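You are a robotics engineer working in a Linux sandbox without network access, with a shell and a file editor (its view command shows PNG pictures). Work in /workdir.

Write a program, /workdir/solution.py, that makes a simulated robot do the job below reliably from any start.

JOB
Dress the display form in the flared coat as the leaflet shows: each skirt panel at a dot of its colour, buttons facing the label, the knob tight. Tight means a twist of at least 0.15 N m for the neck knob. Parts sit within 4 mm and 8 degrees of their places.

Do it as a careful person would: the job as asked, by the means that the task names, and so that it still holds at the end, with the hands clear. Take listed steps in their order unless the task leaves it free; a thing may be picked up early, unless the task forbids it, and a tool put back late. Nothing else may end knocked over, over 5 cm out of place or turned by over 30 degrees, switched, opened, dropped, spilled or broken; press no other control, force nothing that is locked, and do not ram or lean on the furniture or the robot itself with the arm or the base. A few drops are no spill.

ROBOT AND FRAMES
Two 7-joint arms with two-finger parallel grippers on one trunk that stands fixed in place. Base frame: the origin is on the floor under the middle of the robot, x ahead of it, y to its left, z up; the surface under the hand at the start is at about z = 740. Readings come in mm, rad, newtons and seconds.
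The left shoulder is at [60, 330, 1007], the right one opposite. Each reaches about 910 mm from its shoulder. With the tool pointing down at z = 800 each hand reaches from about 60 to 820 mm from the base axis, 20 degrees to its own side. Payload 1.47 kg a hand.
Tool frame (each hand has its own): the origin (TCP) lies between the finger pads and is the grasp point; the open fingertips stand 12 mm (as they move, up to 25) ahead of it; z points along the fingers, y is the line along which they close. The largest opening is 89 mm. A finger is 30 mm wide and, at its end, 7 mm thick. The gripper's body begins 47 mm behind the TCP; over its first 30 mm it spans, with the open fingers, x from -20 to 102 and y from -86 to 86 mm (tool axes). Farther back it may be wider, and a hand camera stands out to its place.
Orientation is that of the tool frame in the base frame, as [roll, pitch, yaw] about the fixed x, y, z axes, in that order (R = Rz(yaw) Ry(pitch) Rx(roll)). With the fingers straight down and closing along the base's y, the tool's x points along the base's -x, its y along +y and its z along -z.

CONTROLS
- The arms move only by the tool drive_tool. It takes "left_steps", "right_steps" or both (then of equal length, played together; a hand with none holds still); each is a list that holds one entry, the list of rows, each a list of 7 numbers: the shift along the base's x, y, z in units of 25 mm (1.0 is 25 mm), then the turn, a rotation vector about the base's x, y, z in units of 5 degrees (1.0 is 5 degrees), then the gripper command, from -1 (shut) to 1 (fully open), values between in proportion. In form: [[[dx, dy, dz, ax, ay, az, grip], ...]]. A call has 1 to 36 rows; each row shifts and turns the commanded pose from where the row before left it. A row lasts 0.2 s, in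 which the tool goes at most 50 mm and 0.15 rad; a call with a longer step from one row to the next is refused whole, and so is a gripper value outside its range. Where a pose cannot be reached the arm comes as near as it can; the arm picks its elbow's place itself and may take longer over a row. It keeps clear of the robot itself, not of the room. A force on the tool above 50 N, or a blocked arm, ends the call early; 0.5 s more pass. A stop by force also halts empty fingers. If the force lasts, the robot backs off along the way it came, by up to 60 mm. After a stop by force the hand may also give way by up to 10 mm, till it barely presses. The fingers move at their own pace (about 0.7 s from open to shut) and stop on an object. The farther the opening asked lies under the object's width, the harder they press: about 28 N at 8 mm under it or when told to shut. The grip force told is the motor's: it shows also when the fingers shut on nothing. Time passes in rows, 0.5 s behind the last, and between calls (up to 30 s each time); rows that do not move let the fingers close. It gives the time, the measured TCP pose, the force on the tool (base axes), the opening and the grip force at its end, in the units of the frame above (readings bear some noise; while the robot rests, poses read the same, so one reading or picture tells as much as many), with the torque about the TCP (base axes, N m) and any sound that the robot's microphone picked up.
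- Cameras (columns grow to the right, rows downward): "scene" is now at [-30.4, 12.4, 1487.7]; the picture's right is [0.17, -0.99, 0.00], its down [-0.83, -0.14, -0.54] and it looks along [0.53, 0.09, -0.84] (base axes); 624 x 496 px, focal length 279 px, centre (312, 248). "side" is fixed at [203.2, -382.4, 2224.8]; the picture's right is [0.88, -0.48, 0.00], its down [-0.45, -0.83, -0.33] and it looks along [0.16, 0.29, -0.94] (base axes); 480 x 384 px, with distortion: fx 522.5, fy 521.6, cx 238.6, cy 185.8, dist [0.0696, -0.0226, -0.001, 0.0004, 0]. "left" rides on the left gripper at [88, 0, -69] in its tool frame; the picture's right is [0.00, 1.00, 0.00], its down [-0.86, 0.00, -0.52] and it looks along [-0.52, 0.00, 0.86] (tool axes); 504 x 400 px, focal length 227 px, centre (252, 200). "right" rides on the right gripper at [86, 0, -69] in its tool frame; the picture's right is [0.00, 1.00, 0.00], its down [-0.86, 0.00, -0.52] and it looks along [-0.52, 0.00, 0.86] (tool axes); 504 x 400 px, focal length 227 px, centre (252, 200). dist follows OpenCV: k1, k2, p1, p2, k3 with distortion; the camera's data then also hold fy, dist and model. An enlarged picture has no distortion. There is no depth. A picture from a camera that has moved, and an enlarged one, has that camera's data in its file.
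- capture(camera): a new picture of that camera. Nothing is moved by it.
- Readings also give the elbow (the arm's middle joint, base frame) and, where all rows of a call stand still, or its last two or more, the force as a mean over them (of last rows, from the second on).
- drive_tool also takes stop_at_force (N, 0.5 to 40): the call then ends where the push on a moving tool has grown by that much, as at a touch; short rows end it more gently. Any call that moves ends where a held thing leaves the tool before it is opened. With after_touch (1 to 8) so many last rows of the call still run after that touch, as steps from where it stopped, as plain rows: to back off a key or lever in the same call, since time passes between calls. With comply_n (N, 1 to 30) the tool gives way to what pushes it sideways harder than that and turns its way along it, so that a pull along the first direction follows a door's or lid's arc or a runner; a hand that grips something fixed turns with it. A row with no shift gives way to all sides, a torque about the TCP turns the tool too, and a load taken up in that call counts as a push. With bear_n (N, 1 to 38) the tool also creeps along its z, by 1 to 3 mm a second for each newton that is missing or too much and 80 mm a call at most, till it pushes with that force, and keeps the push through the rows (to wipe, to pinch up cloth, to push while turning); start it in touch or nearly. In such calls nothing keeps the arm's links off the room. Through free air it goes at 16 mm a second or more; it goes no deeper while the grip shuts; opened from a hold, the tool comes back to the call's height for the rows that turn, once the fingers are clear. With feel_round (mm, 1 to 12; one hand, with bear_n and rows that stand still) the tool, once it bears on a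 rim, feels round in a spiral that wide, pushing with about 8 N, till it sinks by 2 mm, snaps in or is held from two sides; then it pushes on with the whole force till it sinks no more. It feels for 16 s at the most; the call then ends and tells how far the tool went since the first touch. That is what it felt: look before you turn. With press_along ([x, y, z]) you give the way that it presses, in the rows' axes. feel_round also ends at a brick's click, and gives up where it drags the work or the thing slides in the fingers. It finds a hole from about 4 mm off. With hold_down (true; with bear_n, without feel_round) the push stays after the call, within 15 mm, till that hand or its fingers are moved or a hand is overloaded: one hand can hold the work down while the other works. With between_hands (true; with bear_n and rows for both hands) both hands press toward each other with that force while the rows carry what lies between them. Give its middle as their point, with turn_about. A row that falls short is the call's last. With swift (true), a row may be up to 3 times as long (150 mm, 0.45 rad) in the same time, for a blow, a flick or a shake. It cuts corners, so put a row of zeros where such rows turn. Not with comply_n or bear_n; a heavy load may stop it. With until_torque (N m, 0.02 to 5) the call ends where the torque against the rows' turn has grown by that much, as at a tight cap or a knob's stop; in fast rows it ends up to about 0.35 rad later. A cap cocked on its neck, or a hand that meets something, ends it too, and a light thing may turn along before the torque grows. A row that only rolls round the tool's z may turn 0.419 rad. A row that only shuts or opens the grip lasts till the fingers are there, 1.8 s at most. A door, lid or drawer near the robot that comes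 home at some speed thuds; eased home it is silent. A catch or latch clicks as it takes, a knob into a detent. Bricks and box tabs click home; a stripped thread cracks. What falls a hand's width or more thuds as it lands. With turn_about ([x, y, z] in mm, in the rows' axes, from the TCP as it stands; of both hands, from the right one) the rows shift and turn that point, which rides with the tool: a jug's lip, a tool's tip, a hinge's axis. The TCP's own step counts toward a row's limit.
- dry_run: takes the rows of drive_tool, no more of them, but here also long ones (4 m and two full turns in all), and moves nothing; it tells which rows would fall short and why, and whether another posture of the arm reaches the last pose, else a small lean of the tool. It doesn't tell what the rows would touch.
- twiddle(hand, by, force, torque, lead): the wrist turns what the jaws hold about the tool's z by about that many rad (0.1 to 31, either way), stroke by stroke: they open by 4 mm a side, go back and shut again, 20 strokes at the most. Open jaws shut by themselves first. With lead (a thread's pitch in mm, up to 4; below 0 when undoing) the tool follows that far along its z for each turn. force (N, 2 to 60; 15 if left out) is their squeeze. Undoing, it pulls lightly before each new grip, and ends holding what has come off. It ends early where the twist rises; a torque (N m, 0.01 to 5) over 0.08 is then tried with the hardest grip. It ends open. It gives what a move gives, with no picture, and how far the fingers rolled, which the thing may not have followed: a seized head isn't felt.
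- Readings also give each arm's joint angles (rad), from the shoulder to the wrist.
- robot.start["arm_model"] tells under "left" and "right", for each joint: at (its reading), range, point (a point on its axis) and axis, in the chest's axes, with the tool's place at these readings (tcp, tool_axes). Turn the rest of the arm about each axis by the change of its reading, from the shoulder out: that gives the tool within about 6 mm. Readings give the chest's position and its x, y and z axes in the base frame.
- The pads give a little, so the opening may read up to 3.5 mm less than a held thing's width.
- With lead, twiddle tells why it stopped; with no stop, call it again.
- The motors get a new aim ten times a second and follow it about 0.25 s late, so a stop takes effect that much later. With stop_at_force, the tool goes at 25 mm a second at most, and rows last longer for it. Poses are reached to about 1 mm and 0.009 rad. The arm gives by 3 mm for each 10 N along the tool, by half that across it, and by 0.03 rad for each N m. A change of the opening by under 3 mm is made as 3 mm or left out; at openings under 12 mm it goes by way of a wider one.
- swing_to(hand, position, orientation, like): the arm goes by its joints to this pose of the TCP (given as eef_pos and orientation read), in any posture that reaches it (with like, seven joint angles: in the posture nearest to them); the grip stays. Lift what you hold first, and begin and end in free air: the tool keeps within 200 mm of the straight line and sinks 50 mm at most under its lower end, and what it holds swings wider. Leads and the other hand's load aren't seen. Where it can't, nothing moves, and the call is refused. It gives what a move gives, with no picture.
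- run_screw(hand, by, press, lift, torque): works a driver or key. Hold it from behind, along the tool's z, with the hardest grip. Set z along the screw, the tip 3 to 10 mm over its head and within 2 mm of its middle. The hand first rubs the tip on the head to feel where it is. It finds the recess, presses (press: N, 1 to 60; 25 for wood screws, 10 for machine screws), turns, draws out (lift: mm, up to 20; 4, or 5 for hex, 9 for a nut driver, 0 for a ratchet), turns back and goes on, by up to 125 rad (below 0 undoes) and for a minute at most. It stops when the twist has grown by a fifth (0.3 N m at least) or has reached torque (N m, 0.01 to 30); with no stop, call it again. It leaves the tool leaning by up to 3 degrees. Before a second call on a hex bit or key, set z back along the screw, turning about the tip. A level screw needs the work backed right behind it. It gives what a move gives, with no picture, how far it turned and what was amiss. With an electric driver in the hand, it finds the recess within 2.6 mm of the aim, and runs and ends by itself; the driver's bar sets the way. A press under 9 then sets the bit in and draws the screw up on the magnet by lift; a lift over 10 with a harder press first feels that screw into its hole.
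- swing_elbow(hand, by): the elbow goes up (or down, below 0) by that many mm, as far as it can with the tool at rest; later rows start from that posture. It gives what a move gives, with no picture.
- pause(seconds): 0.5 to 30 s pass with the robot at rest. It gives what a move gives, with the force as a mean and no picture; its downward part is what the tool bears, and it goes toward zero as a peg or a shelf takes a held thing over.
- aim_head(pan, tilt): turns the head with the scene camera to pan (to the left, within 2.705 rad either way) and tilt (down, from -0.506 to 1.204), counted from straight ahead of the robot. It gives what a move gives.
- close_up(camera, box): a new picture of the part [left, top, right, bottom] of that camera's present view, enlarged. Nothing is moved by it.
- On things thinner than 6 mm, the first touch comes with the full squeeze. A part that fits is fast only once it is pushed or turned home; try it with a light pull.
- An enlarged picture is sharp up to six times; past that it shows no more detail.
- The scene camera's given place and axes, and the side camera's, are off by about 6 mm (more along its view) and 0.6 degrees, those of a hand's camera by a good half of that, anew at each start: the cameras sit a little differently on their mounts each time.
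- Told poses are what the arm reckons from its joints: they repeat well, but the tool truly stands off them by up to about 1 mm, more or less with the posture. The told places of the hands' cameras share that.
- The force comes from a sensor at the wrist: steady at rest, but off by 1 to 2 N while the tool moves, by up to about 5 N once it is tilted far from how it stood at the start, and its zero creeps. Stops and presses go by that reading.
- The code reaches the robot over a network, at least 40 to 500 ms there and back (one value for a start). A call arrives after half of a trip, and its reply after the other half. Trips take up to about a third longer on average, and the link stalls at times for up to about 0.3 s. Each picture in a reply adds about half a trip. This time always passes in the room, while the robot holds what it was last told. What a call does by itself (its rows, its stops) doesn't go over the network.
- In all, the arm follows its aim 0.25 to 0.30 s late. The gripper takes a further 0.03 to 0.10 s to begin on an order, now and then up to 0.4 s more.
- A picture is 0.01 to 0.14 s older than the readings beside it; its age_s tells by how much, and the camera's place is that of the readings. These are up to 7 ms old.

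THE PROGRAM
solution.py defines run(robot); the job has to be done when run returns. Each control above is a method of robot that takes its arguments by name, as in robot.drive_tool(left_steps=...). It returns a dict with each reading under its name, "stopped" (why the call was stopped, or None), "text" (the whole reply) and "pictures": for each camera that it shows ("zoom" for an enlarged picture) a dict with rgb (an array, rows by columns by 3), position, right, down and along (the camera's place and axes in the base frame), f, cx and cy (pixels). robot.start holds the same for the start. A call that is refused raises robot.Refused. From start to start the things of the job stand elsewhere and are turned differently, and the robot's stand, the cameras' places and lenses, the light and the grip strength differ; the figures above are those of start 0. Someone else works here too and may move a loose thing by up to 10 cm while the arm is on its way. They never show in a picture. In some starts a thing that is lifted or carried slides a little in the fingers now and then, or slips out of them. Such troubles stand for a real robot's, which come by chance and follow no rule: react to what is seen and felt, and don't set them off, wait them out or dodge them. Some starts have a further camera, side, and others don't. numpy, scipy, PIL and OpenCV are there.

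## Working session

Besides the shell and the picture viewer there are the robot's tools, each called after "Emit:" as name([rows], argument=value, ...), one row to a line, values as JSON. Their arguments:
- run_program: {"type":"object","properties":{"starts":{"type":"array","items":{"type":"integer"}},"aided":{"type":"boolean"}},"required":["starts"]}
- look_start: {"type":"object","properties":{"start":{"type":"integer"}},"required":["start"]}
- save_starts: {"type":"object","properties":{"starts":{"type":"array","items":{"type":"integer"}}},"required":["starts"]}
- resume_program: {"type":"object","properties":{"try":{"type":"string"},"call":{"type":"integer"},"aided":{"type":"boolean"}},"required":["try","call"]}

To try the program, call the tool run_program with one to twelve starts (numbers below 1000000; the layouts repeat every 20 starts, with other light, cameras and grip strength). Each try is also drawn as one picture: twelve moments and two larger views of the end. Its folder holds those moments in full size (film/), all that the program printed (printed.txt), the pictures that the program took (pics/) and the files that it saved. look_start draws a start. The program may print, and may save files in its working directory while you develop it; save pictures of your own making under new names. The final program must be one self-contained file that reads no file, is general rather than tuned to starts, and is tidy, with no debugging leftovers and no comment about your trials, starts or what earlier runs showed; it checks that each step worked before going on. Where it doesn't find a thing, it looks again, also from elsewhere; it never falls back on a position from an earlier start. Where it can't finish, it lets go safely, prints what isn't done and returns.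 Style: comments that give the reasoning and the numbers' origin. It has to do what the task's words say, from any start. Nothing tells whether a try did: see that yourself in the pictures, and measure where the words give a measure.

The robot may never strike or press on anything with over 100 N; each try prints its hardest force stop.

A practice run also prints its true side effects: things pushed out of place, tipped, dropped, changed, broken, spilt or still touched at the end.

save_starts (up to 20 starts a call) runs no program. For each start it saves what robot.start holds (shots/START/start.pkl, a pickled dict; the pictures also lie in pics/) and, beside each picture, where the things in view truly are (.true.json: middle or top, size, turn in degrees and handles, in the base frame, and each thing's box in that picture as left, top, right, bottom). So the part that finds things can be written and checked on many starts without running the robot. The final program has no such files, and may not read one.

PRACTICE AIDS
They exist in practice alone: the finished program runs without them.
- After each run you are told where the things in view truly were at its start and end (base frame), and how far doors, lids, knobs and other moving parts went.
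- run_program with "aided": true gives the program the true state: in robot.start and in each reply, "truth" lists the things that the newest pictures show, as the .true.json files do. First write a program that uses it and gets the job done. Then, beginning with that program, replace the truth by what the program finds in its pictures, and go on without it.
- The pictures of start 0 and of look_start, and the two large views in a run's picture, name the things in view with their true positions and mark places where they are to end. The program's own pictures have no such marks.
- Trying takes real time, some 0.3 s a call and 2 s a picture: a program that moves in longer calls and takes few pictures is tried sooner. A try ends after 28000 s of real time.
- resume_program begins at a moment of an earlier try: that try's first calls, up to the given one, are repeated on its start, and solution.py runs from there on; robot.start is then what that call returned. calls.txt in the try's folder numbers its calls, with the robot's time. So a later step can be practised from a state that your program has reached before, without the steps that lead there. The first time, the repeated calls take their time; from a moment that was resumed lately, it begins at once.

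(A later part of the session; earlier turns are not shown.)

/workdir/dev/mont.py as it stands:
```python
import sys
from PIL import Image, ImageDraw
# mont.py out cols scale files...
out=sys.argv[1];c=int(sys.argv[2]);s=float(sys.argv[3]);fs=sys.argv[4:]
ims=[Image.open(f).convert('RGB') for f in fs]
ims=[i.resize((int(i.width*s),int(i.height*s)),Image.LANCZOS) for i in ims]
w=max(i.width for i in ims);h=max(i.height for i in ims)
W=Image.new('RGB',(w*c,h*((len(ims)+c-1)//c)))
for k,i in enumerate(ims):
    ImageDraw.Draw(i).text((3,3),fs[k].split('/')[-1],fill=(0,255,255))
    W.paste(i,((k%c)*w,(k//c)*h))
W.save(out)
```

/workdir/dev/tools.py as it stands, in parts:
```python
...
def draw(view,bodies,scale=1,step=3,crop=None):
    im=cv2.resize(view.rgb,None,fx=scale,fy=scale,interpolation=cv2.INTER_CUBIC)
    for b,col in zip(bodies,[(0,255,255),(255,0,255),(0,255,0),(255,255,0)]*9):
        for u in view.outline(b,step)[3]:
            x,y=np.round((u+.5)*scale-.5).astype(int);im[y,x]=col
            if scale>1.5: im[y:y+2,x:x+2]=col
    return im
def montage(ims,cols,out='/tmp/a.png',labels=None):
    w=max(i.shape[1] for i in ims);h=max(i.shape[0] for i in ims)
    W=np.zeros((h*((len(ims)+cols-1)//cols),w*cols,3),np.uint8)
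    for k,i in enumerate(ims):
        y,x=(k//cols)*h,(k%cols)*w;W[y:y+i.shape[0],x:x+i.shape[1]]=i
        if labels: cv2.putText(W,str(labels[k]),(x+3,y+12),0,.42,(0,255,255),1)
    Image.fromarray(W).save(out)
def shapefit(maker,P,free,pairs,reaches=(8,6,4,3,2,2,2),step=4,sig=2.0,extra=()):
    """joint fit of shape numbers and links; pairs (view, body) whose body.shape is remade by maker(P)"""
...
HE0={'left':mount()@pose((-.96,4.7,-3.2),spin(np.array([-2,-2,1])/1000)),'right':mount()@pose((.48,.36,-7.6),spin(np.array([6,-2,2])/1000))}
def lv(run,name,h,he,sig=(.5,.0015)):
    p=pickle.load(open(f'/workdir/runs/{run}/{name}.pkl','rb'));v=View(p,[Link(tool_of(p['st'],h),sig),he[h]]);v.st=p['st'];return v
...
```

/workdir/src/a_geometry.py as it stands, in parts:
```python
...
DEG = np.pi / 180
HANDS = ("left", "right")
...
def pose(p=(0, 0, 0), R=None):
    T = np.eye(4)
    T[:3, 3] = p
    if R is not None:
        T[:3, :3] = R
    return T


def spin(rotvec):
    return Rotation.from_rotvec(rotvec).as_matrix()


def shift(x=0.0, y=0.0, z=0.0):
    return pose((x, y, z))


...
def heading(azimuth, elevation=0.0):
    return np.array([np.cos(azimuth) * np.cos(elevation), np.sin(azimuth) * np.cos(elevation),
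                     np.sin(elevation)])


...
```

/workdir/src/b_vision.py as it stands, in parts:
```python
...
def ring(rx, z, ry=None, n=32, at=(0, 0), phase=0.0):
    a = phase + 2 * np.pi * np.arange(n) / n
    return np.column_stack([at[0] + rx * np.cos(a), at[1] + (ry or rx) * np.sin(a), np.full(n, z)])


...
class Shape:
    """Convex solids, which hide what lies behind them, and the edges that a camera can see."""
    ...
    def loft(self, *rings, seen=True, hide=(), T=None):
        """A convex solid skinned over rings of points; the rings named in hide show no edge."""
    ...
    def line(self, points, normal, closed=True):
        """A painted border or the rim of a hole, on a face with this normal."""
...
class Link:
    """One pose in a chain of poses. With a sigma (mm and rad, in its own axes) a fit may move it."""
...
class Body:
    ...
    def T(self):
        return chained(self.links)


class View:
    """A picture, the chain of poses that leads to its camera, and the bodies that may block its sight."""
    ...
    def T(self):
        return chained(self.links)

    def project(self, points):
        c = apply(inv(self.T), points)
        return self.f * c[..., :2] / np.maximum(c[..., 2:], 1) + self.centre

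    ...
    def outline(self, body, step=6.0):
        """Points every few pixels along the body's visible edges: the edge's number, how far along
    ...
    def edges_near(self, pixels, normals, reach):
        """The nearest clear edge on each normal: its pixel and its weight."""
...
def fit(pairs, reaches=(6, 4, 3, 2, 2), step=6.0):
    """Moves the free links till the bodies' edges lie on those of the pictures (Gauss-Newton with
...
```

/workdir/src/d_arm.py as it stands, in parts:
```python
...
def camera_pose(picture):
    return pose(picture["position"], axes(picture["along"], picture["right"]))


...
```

View /tmp/a.png

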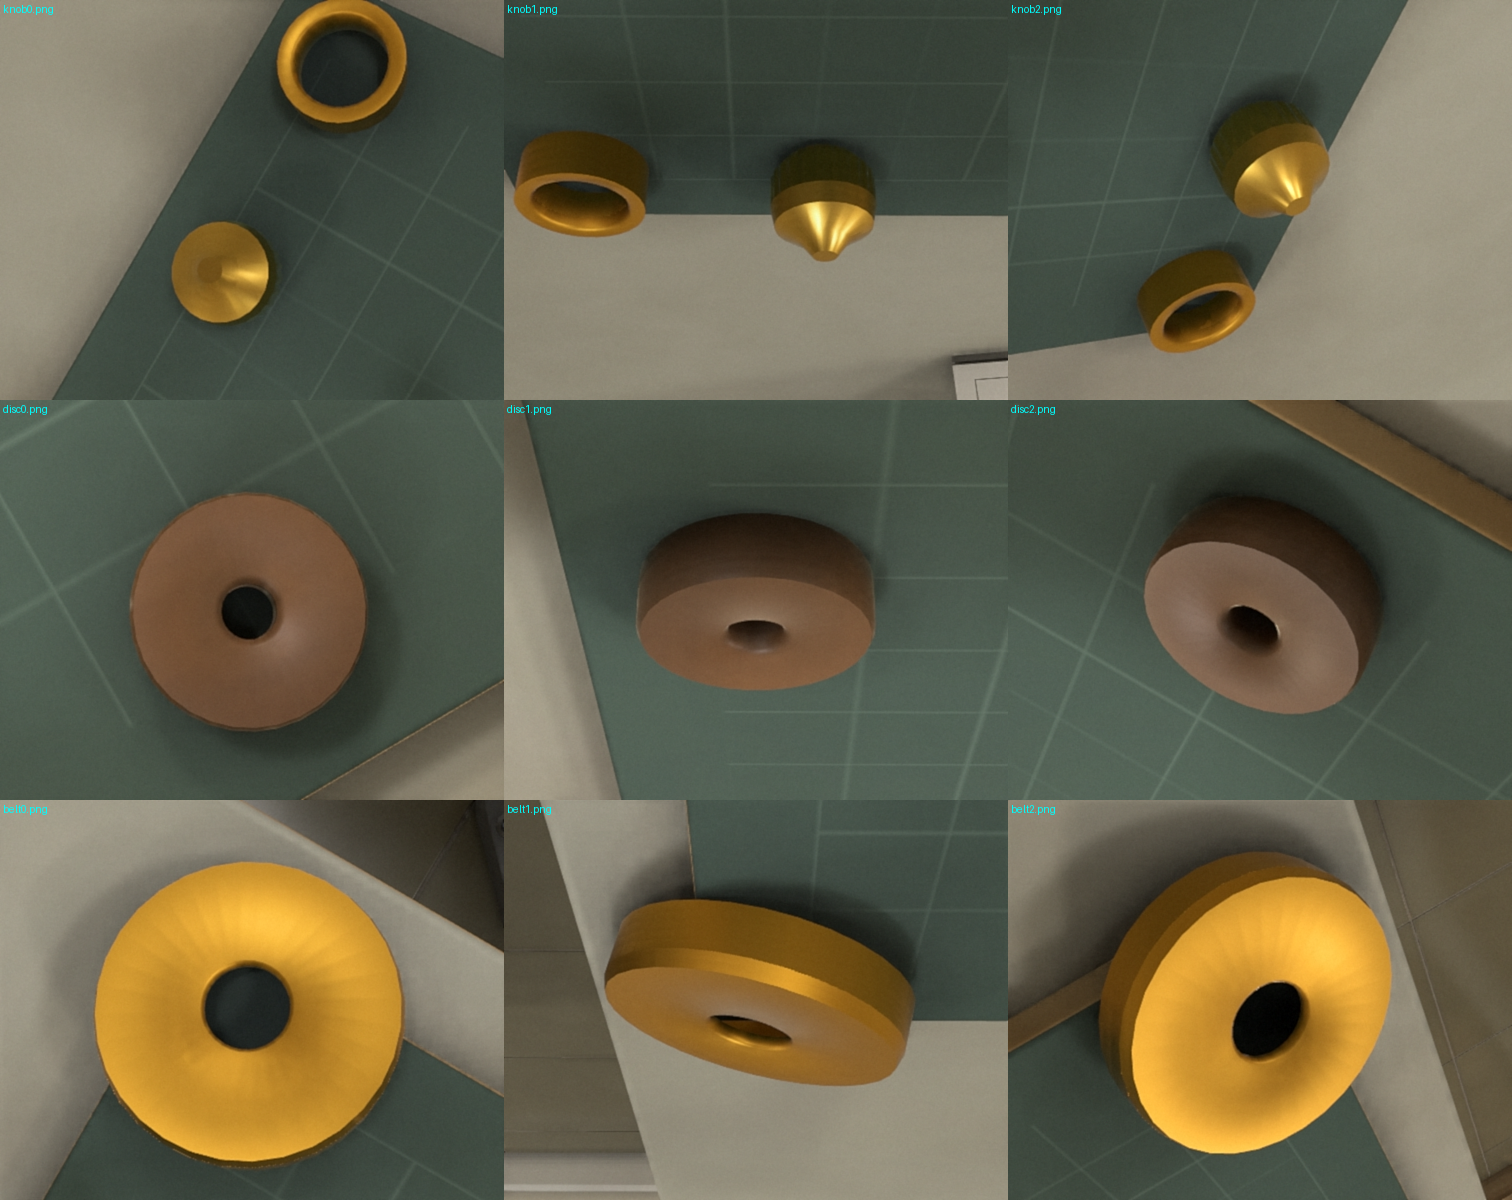

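```bash
cd /workdir; cat > dev/fitrings.py <<'EOF'
exec(open('/workdir/dev/tools.py').read())
he={h:Link(HE0[h]) for h in HANDS};RUN='006_start0'
def ringpart(p):
    s=Shape()
    s.loft(ring(p['r0'],0),ring(p['r1'],p['h']-p['cz']),ring(p['r2'],p['h']))
    s.line(ring(p['ri'],p['h']),Z)
    return s
def knob(p):
    s=Shape()
    s.loft(ring(p['ra'],0,n=24),ring(p['r0'],p['z0'],n=24),ring(p['r0'],p['z1'],n=24),ring(p['r2'],p['z2'],n=24),ring(p['r3'],p['z3'],n=24),hide=(1,4))
    s.loft(ring(p['r3'],p['z3'],n=24),ring(p['r4'],p['z4'],n=24),hide=(0,))
    return s
ims=[]
def go(maker,P,T,N,sig):
    b=Body(maker(P),Link(T,sig));V=[lv(RUN,n,'right',he) for n in N];pairs=[(v,b) for v in V]
    fit(pairs,(25,18,12,8))
    shapefit(maker,P,list(P),pairs,reaches=(10,8,6,4,3,3,2,2));print(b.T)
    ims.extend(draw(v,[b],1) for v in V)
go(ringpart,dict(r0=15,r1=15,h=9,cz=1,r2=14.5,ri=3.6),shift(530,-305,749),['disc0','disc1','disc2'],(3,3,.2,.001,.001,.001))
go(ringpart,dict(r0=16,r1=16,h=12,cz=1,r2=15.5,ri=12),shift(644,-308,749),['knob0','knob1','knob2'],(3,3,.2,.001,.001,.001))
go(knob,dict(ra=11,r0=12,z0=1,z1=12,r2=11,z2=16,r3=5,z3=20,r4=2.5,z4=25),shift(645,-245,749),['knob0','knob1','knob2'],(3,3,.2,.001,.001,.001))
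best=None
for az in range(0,360,30):
    b=Body(ringpart(dict(r0=29,r1=29,h=12,cz=3,r2=27.5,ri=8)),Link(pose((320,-313,754),spin(heading(az*DEG)*17*DEG))@shift(0,0,-6),(3,.1)));pairs=[(lv(RUN,n,'right',he),b) for n in['belt0','belt1','belt2']]
    r=fit(pairs,(25,18,12,8,4,2));s=np.mean([x[0] for x in r])
    if best is None or s>best[0]:best=(s,b.T)
go(ringpart,dict(r0=29,r1=29,h=12,cz=3,r2=27.5,ri=8),best[1],['belt0','belt1','belt2'],(3,.1))
montage(ims,3)
EOF
python dev/fitrings.py
```

```text
r0=14.54(0.05) r1=14.88(0.08) h=8.98(2.00) cz=1.02(2.00) r2=14.50(2.00) ri=3.60(2.00)
share [0.84 0.71]
[[   1.       0.      -0.     529.828]
 [  -0.       1.      -0.    -304.816]
 [   0.       0.       1.     749.038]
 [   0.       0.       0.       1.   ]]
r0=15.86(0.05) r1=15.82(0.19) h=11.70(0.06) cz=0.99(1.99) r2=15.98(0.04) ri=11.95(0.03)
share [0.88 0.93 0.94]
[[   1.       0.      -0.     643.88 ]
 [  -0.       1.       0.    -308.221]
 [   0.      -0.       1.     749.054]
 [   0.       0.       0.       1.   ]]
ra=11.00(2.00) r0=12.73(0.05) z0=0.99(2.00) z1=11.66(0.79) r2=12.01(0.04) z2=17.86(0.49) r3=6.01(0.39) z3=21.66(0.67) r4=2.95(0.04) z4=25.88(0.47)
share [0.91 0.96 0.93]
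[[   1.       0.       0.     641.974]
 [  -0.       1.      -0.    -248.449]
 [  -0.       0.       1.     749.041]
 [   0.       0.       0.       1.   ]]
r0=28.80(0.07) r1=27.91(0.07) h=12.11(0.04) cz=0.03(0.10) r2=27.92(0.07) ri=8.22(0.03)
share [0.88 0.91 0.94]
[[   0.969   -0.01    -0.246  322.067]
 [  -0.033    0.985   -0.171 -311.902]
 [   0.244    0.174    0.954  748.62 ]
 [   0.       0.       0.       1.   ]]
```

View /tmp/a.png

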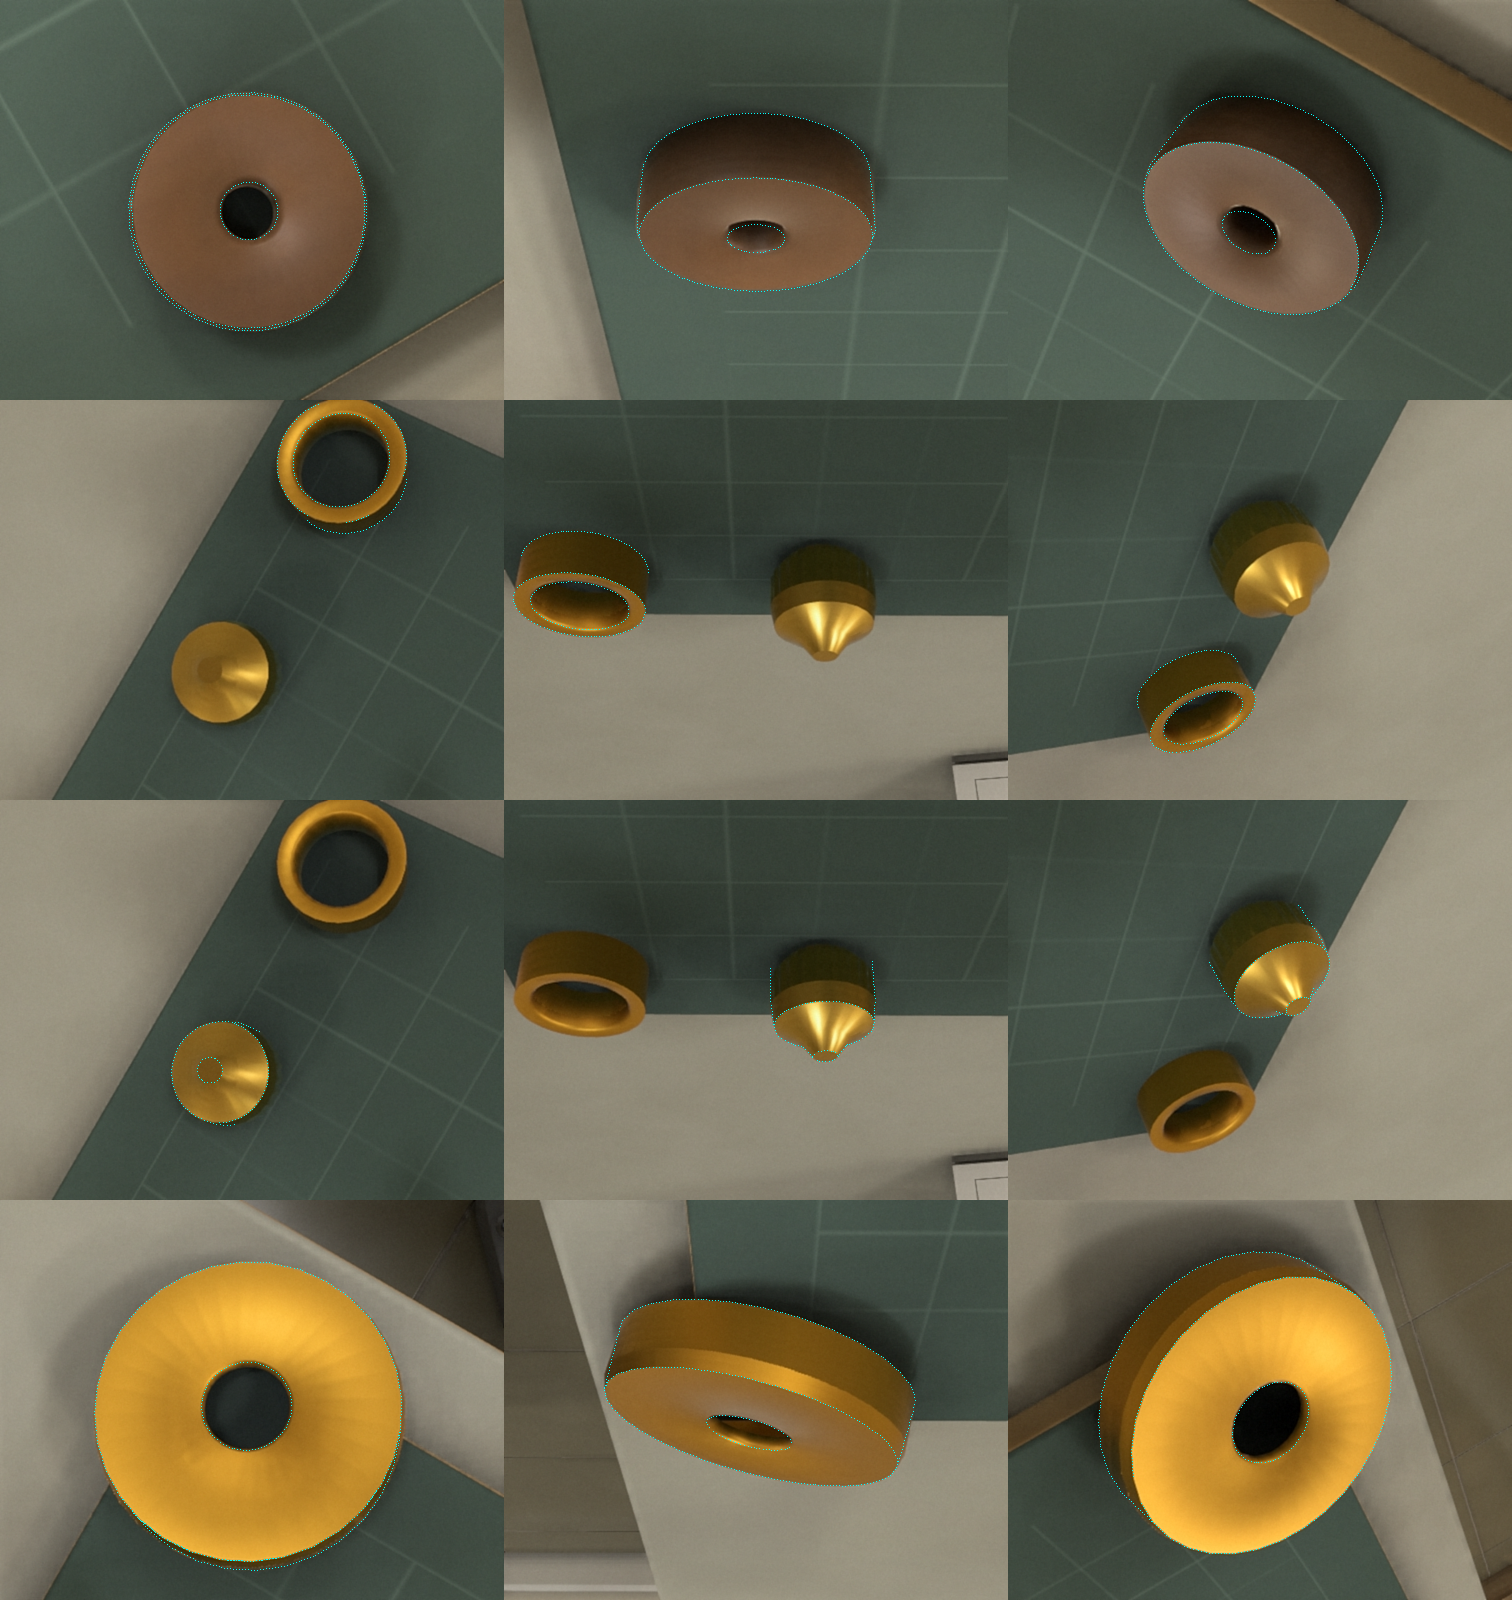

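```bash
cd /workdir; cat > /tmp/d.py <<'EOF'
exec(open('/workdir/dev/tools.py').read())
he={h:Link(HE0[h]) for h in HANDS};RUN='006_start0'
def ringpart(p):
    s=Shape()
    s.loft(ring(p['r0'],0),ring(p['r1'],p['h']-p['cz']),ring(p['r2'],p['h']))
    s.line(ring(p['ri'],p['h']),Z)
    return s
P=dict(r0=15,r1=15,h=9,cz=1,r2=14.5,ri=3.6)
b=Body(ringpart(P),Link(shift(530,-305,749),(3,3,.2,.001,.001,.001)));V=[lv(RUN,n,'right',he) for n in ['disc0','disc1','disc2']];pairs=[(v,b) for v in V]
print(fit(pairs,(25,18,12,8)))
for v in V:
    o=v.outline(b,4);print(len(o[0]),v.grain,v.f,np.bincount(o[0]//32), v.edges_near(o[3],o[4],4)[1].mean())
for i in range(3):
    shapefit(ringpart,P,list(P),pairs,reaches=(6,4,3));print(b.T[:3,3])
    for v in V:
        o=v.outline(b,4);print(len(o[0]),np.bincount(o[0]//32))
EOF
python /tmp/d.py
```

```text
[(0.635036496350365, 274), (0.5869565217391305, 184), (0.6354679802955665, 203)]
414 0.482719361782074 1332.2 [  0 188 182   0   0  44] 0.87070704
277 0.45680510997772217 1337.2 [ 69   9 135  27   4  33] 0.8615552
300 0.5225996375083923 1337.2 [ 72  23 142  24   3  36] 0.8576652
r0=14.47(0.04) r1=14.96(0.03) h=8.89(0.03) cz=1.91(0.11) r2=14.46(0.03) ri=3.50(0.02)
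share [0.87 0.9  0.92]
[ 529.917 -304.944  749.019]
380 [  0 188 148   0   0  44]
277 [ 66   6 141  24   7  33]
292 [ 71  15 142  22   6  36]
r0=14.45(0.04) r1=14.96(0.03) h=8.89(0.03) cz=2.35(0.14) r2=14.45(0.03) ri=3.48(0.02)
share [0.86 0.9  0.91]
[ 529.876 -304.966  749.011]
339 [  0 187 109   0   0  43]
275 [ 66   6 138  23   9  33]
292 [ 71   8 150  20   7  36]
r0=14.44(0.04) r1=14.98(0.03) h=8.89(0.03) cz=2.58(0.15) r2=14.45(0.03) ri=3.49(0.02)
share [0.86 0.89 0.92]
[ 529.843 -304.959  749.01 ]
335 [  0 187 104   0   0  44]
274 [ 66   6 138  22   9  33]
293 [ 71   8 150  19   9  36]
```

```bash
cd /workdir; cat > /tmp/d.py <<'EOF'
exec(open('/workdir/dev/tools.py').read())
ims=[]
for s in range(20):
    st=pickle.load(open(f'shots/{s}/start.pkl','rb'));p=st['pictures']['scene'];v=View(p,[Link(camera_pose(p))])
    xs=np.arange(1150,150,-3.2);ys=np.arange(750,-550,-3.2)
    G=np.stack(np.meshgrid(xs,ys,indexing='ij'),-1);G=np.concatenate([G,np.full(G.shape[:2]+(1,),749)],-1)
    ims.append(cv2.remap(v.rgb,v.project(G).astype(np.float32),None,cv2.INTER_CUBIC))
montage(ims,4,labels=range(20))
EOF
python /tmp/d.py
```

```text
(no output)
```

View /tmp/a.png

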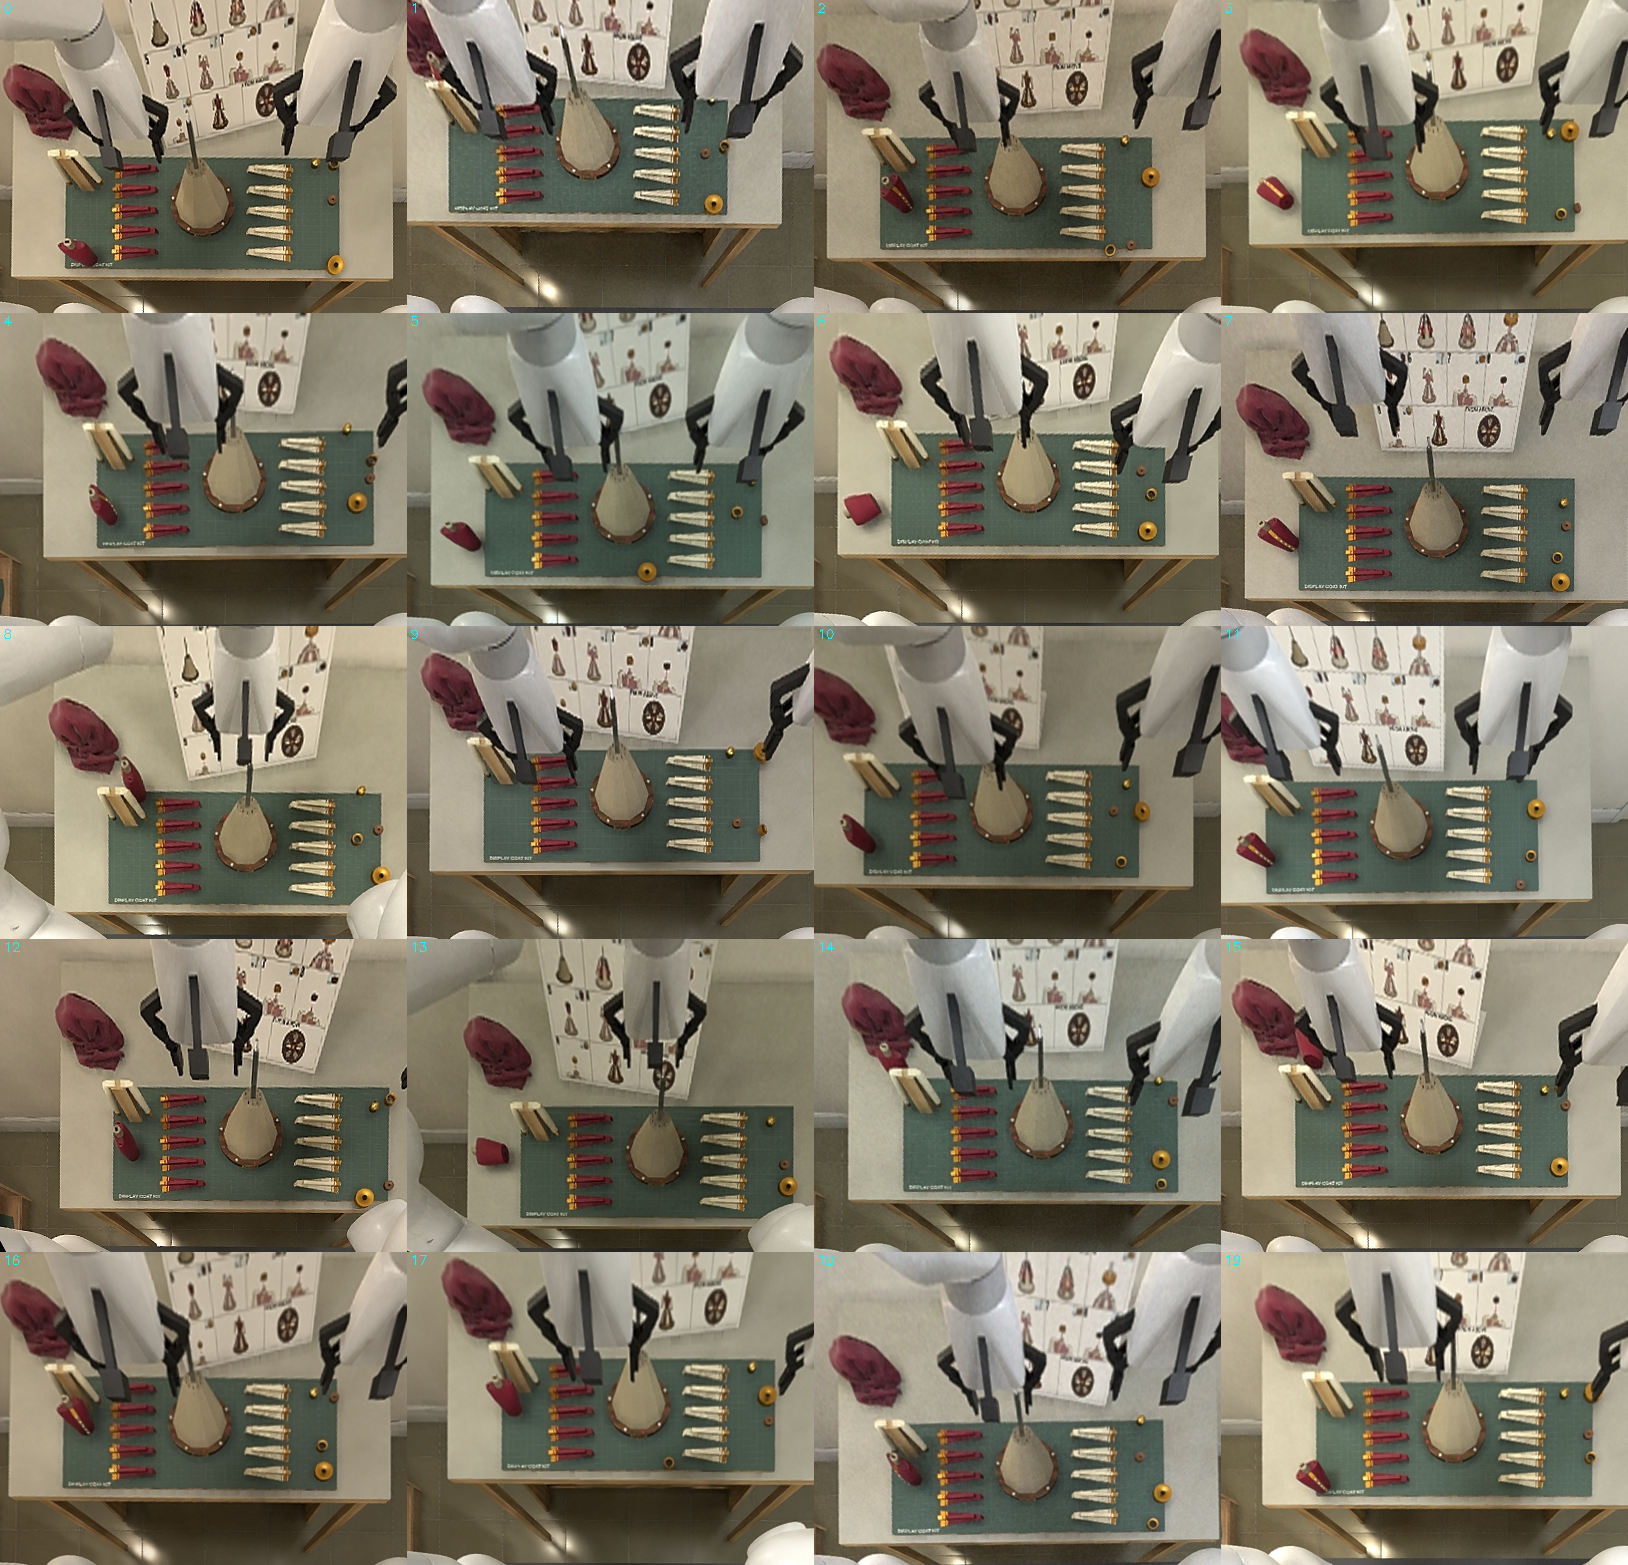

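```bash
cd /workdir; cat > /tmp/d.py <<'EOF'
import json,glob,collections
for s in range(20):
    T={}
    for f in glob.glob(f'shots/{s}/pics/*.true.json'):
        for t in json.load(open(f))['things']: T[(t['name'],tuple(t['centre']))]=t
    P=[k[1] for k in T if k[0]=='skirt panel'];Fx=min(p[0] for p in P)+152;Fy=(min(p[1] for p in P)+max(p[1] for p in P))/2
    print(s,(Fx,Fy),[(k[0],int(k[1][0]-Fx),int(k[1][1]-Fy),int(k[1][2]),t['yaw'],t.get('tilt')) for k,t in T.items() if k[0] not in('skirt panel','coat sleeve')])
print(json.load(open('shots/0/pics/000_scene.true.json')).keys())
EOF
python /tmp/d.py; ls runs/004_start0 | head -80
```

```text
0 (510.0, 110.0) [('waist belt', -190, -423, 754, -35.0, 17), ('coat bodice', -173, 362, 799, 92.0, 0), ('stand collar', 134, -418, 755, -28.0, 0), ('neck disc', 20, -415, 753, -5.0, 0)]
1 (660.0, 160.0) [('waist belt', -177, -393, 755, -106.0, 0), ('coat bodice', 154, 407, 799, -150.0, 0), ('stand collar', 3, -427, 755, -10.0, 0), ('neck disc', -16, -367, 753, -115.0, 0)]
2 (560.0, 110.0) [('waist belt', 22, -431, 755, 51.0, 0), ('coat bodice', -60, 354, 799, -34.0, 0), ('stand collar', -208, -301, 752, 8.0, 24), ('neck disc', -194, -369, 753, -15.0, 0)]
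3 (610.0, 60.0) [('waist belt', 111, -422, 755, -166.0, 0), ('coat bodice', -74, 514, 767, -40.0, 88), ('stand collar', -152, -391, 755, 104.0, 0), ('neck disc', -129, -446, 751, -91.0, 29)]
4 (610.0, 10.0) [('waist belt', -75, -383, 755, -143.0, 0), ('coat bodice', -105, 395, 799, 14.0, 0), ('stand collar', 59, -430, 755, -151.0, 0), ('neck disc', 3, -425, 753, -169.0, 0)]
5 (510.0, 60.0) [('waist belt', -190, -76, 755, 135.0, 0), ('coat bodice', -95, 482, 790, 107.0, 0), ('stand collar', -3, -357, 755, -64.0, 0), ('neck disc', -23, -445, 751, -158.0, 31)]
6 (610.0, 60.0) [('waist belt', -160, -378, 755, -7.0, 0), ('coat bodice', -99, 523, 767, -158.0, 88), ('stand collar', -43, -390, 755, -147.0, 0), ('neck disc', 35, -360, 753, -90.0, 0)]
7 (460.0, 60.0) [('waist belt', -176, -391, 755, -40.0, 0), ('coat bodice', -53, 472, 794, -56.0, 11), ('stand collar', -99, -381, 755, -11.0, 0), ('neck disc', 4, -410, 753, 174.0, 0)]
8 (460.0, -40.0) [('waist belt', -111, -434, 755, 165.0, 0), ('coat bodice', 149, 340, 799, -165.0, 0), ('stand collar', 5, -357, 755, -134.0, 0), ('neck disc', 38, -427, 753, -78.0, 0)]
9 (610.0, 60.0) [('waist belt', 146, -449, 752, -99.0, 12), ('coat bodice', 227, 309, 767, -99.0, 88), ('stand collar', -105, -445, 753, -98.0, 31), ('neck disc', -83, -365, 753, -50.0, 0)]
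10 (560.0, 160.0) [('waist belt', 4, -446, 754, 52.0, 16), ('coat bodice', -106, 422, 799, -168.0, 0), ('stand collar', -159, -379, 755, -61.0, 0), ('neck disc', 5, -356, 753, -105.0, 0)]
11 (510.0, 160.0) [('waist belt', 57, -432, 755, -162.0, 0), ('coat bodice', -92, 432, 799, -42.0, 0), ('stand collar', -94, -412, 755, 48.0, 0), ('neck disc', -184, -379, 753, 22.0, 0)]
12 (510.0, -40.0) [('waist belt', -195, -360, 755, -109.0, 0), ('coat bodice', -51, 376, 799, -175.0, 0), ('stand collar', 114, -438, 755, 19.0, 0), ('neck disc', -154, -438, 753, 0.0, 0)]
13 (460.0, -40.0) [('waist belt', -104, -417, 755, 75.0, 0), ('coat bodice', -3, 529, 767, 175.0, 88), ('stand collar', -195, -423, 755, 114.0, 0), ('neck disc', -32, -407, 753, 171.0, 0)]
14 (560.0, 10.0) [('waist belt', -102, -379, 755, 61.0, 0), ('coat bodice', 146, 432, 799, 79.0, 0), ('stand collar', -181, -379, 755, -78.0, 0), ('neck disc', 90, -422, 753, 68.0, 0)]
15 (560.0, 60.0) [('waist belt', -143, -408, 755, 16.0, 0), ('coat bodice', 232, 375, 767, 96.0, 88), ('stand collar', 115, -412, 755, 2.0, 0), ('neck disc', 57, -431, 753, 135.0, 0)]
16 (610.0, 110.0) [('waist belt', -147, -393, 755, 51.0, 0), ('coat bodice', -10, 364, 799, -61.0, 0), ('stand collar', -66, -388, 755, -167.0, 0), ('neck disc', 93, -428, 753, -34.0, 0)]
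17 (660.0, 10.0) [('waist belt', 34, -410, 755, 23.0, 0), ('coat bodice', -9, 399, 799, 101.0, 0), ('stand collar', -183, -96, 755, -57.0, 0), ('neck disc', -44, -416, 753, 81.0, 0)]
18 (460.0, 60.0) [('waist belt', -83, -429, 755, 164.0, 0), ('coat bodice', -21, 365, 799, -123.0, 0), ('stand collar', -181, -396, 755, 50.0, 0), ('neck disc', 35, -360, 753, -90.0, 0)]
19 (560.0, 10.0) [('waist belt', 119, -437, 755, -172.0, 0), ('coat bodice', -170, 417, 799, -50.0, 0), ('stand collar', -85, -429, 755, -151.0, 0), ('neck disc', -10, -423, 753, 144.0, 0)]
dict_keys(['time_s', 'things'])
calls.txt
film
film.png
left0base.pkl
left0base.png
left0raw.pkl
left0raw.png
left0top.pkl
left0top.png
left10base.pkl
left10base.png
left10raw.pkl
left10raw.png
left10tip.pkl
left10tip.png
left10top.pkl
left10top.png
left1base.pkl
left1base.png
left1raw.pkl
left1raw.png
left1scene.pkl
left1scene.png
left1tip.pkl
left1tip.png
left1top.pkl
left1top.png
left2base.pkl
left2base.png
left2raw.pkl
left2raw.png
left2top.pkl
left2top.png
left3base.pkl
left3base.png
left3raw.pkl
left3raw.png
left3top.pkl
left3top.png
left4base.pkl
left4base.png
left4raw.pkl
left4raw.png
left4tip.pkl
left4tip.png
left4top.pkl
left4top.png
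left5base.pkl
left5base.png
left5raw.pkl
left5raw.png
left5scene.pkl
left5scene.png
left5tip.pkl
left5tip.png
left5top.pkl
left5top.png
left6base.pkl
left6base.png
left6raw.pkl
left6raw.png
left6top.pkl
left6top.png
left7base.pkl
left7base.png
left7raw.pkl
left7raw.png
left7top.pkl
left7top.png
left8base.pkl
left8base.png
left8raw.pkl
left8raw.png
left8top.pkl
left8top.png
pics
printed.txt
right0base.pkl
right0base.png
right0raw.pkl
```

```bash
cd /workdir/runs/; python ../dev/mont.py /tmp/a.png 3 1.0 004_start0/left0base.png 004_start0/left1base.png 004_start0/left6base.png 006_start0/slv0.png 006_start0/slv2.png 006_start0/slv3.png 006_start0/bod1.png 006_start0/pan1.png 006_start0/red1.png
```

```text
(no output)
```

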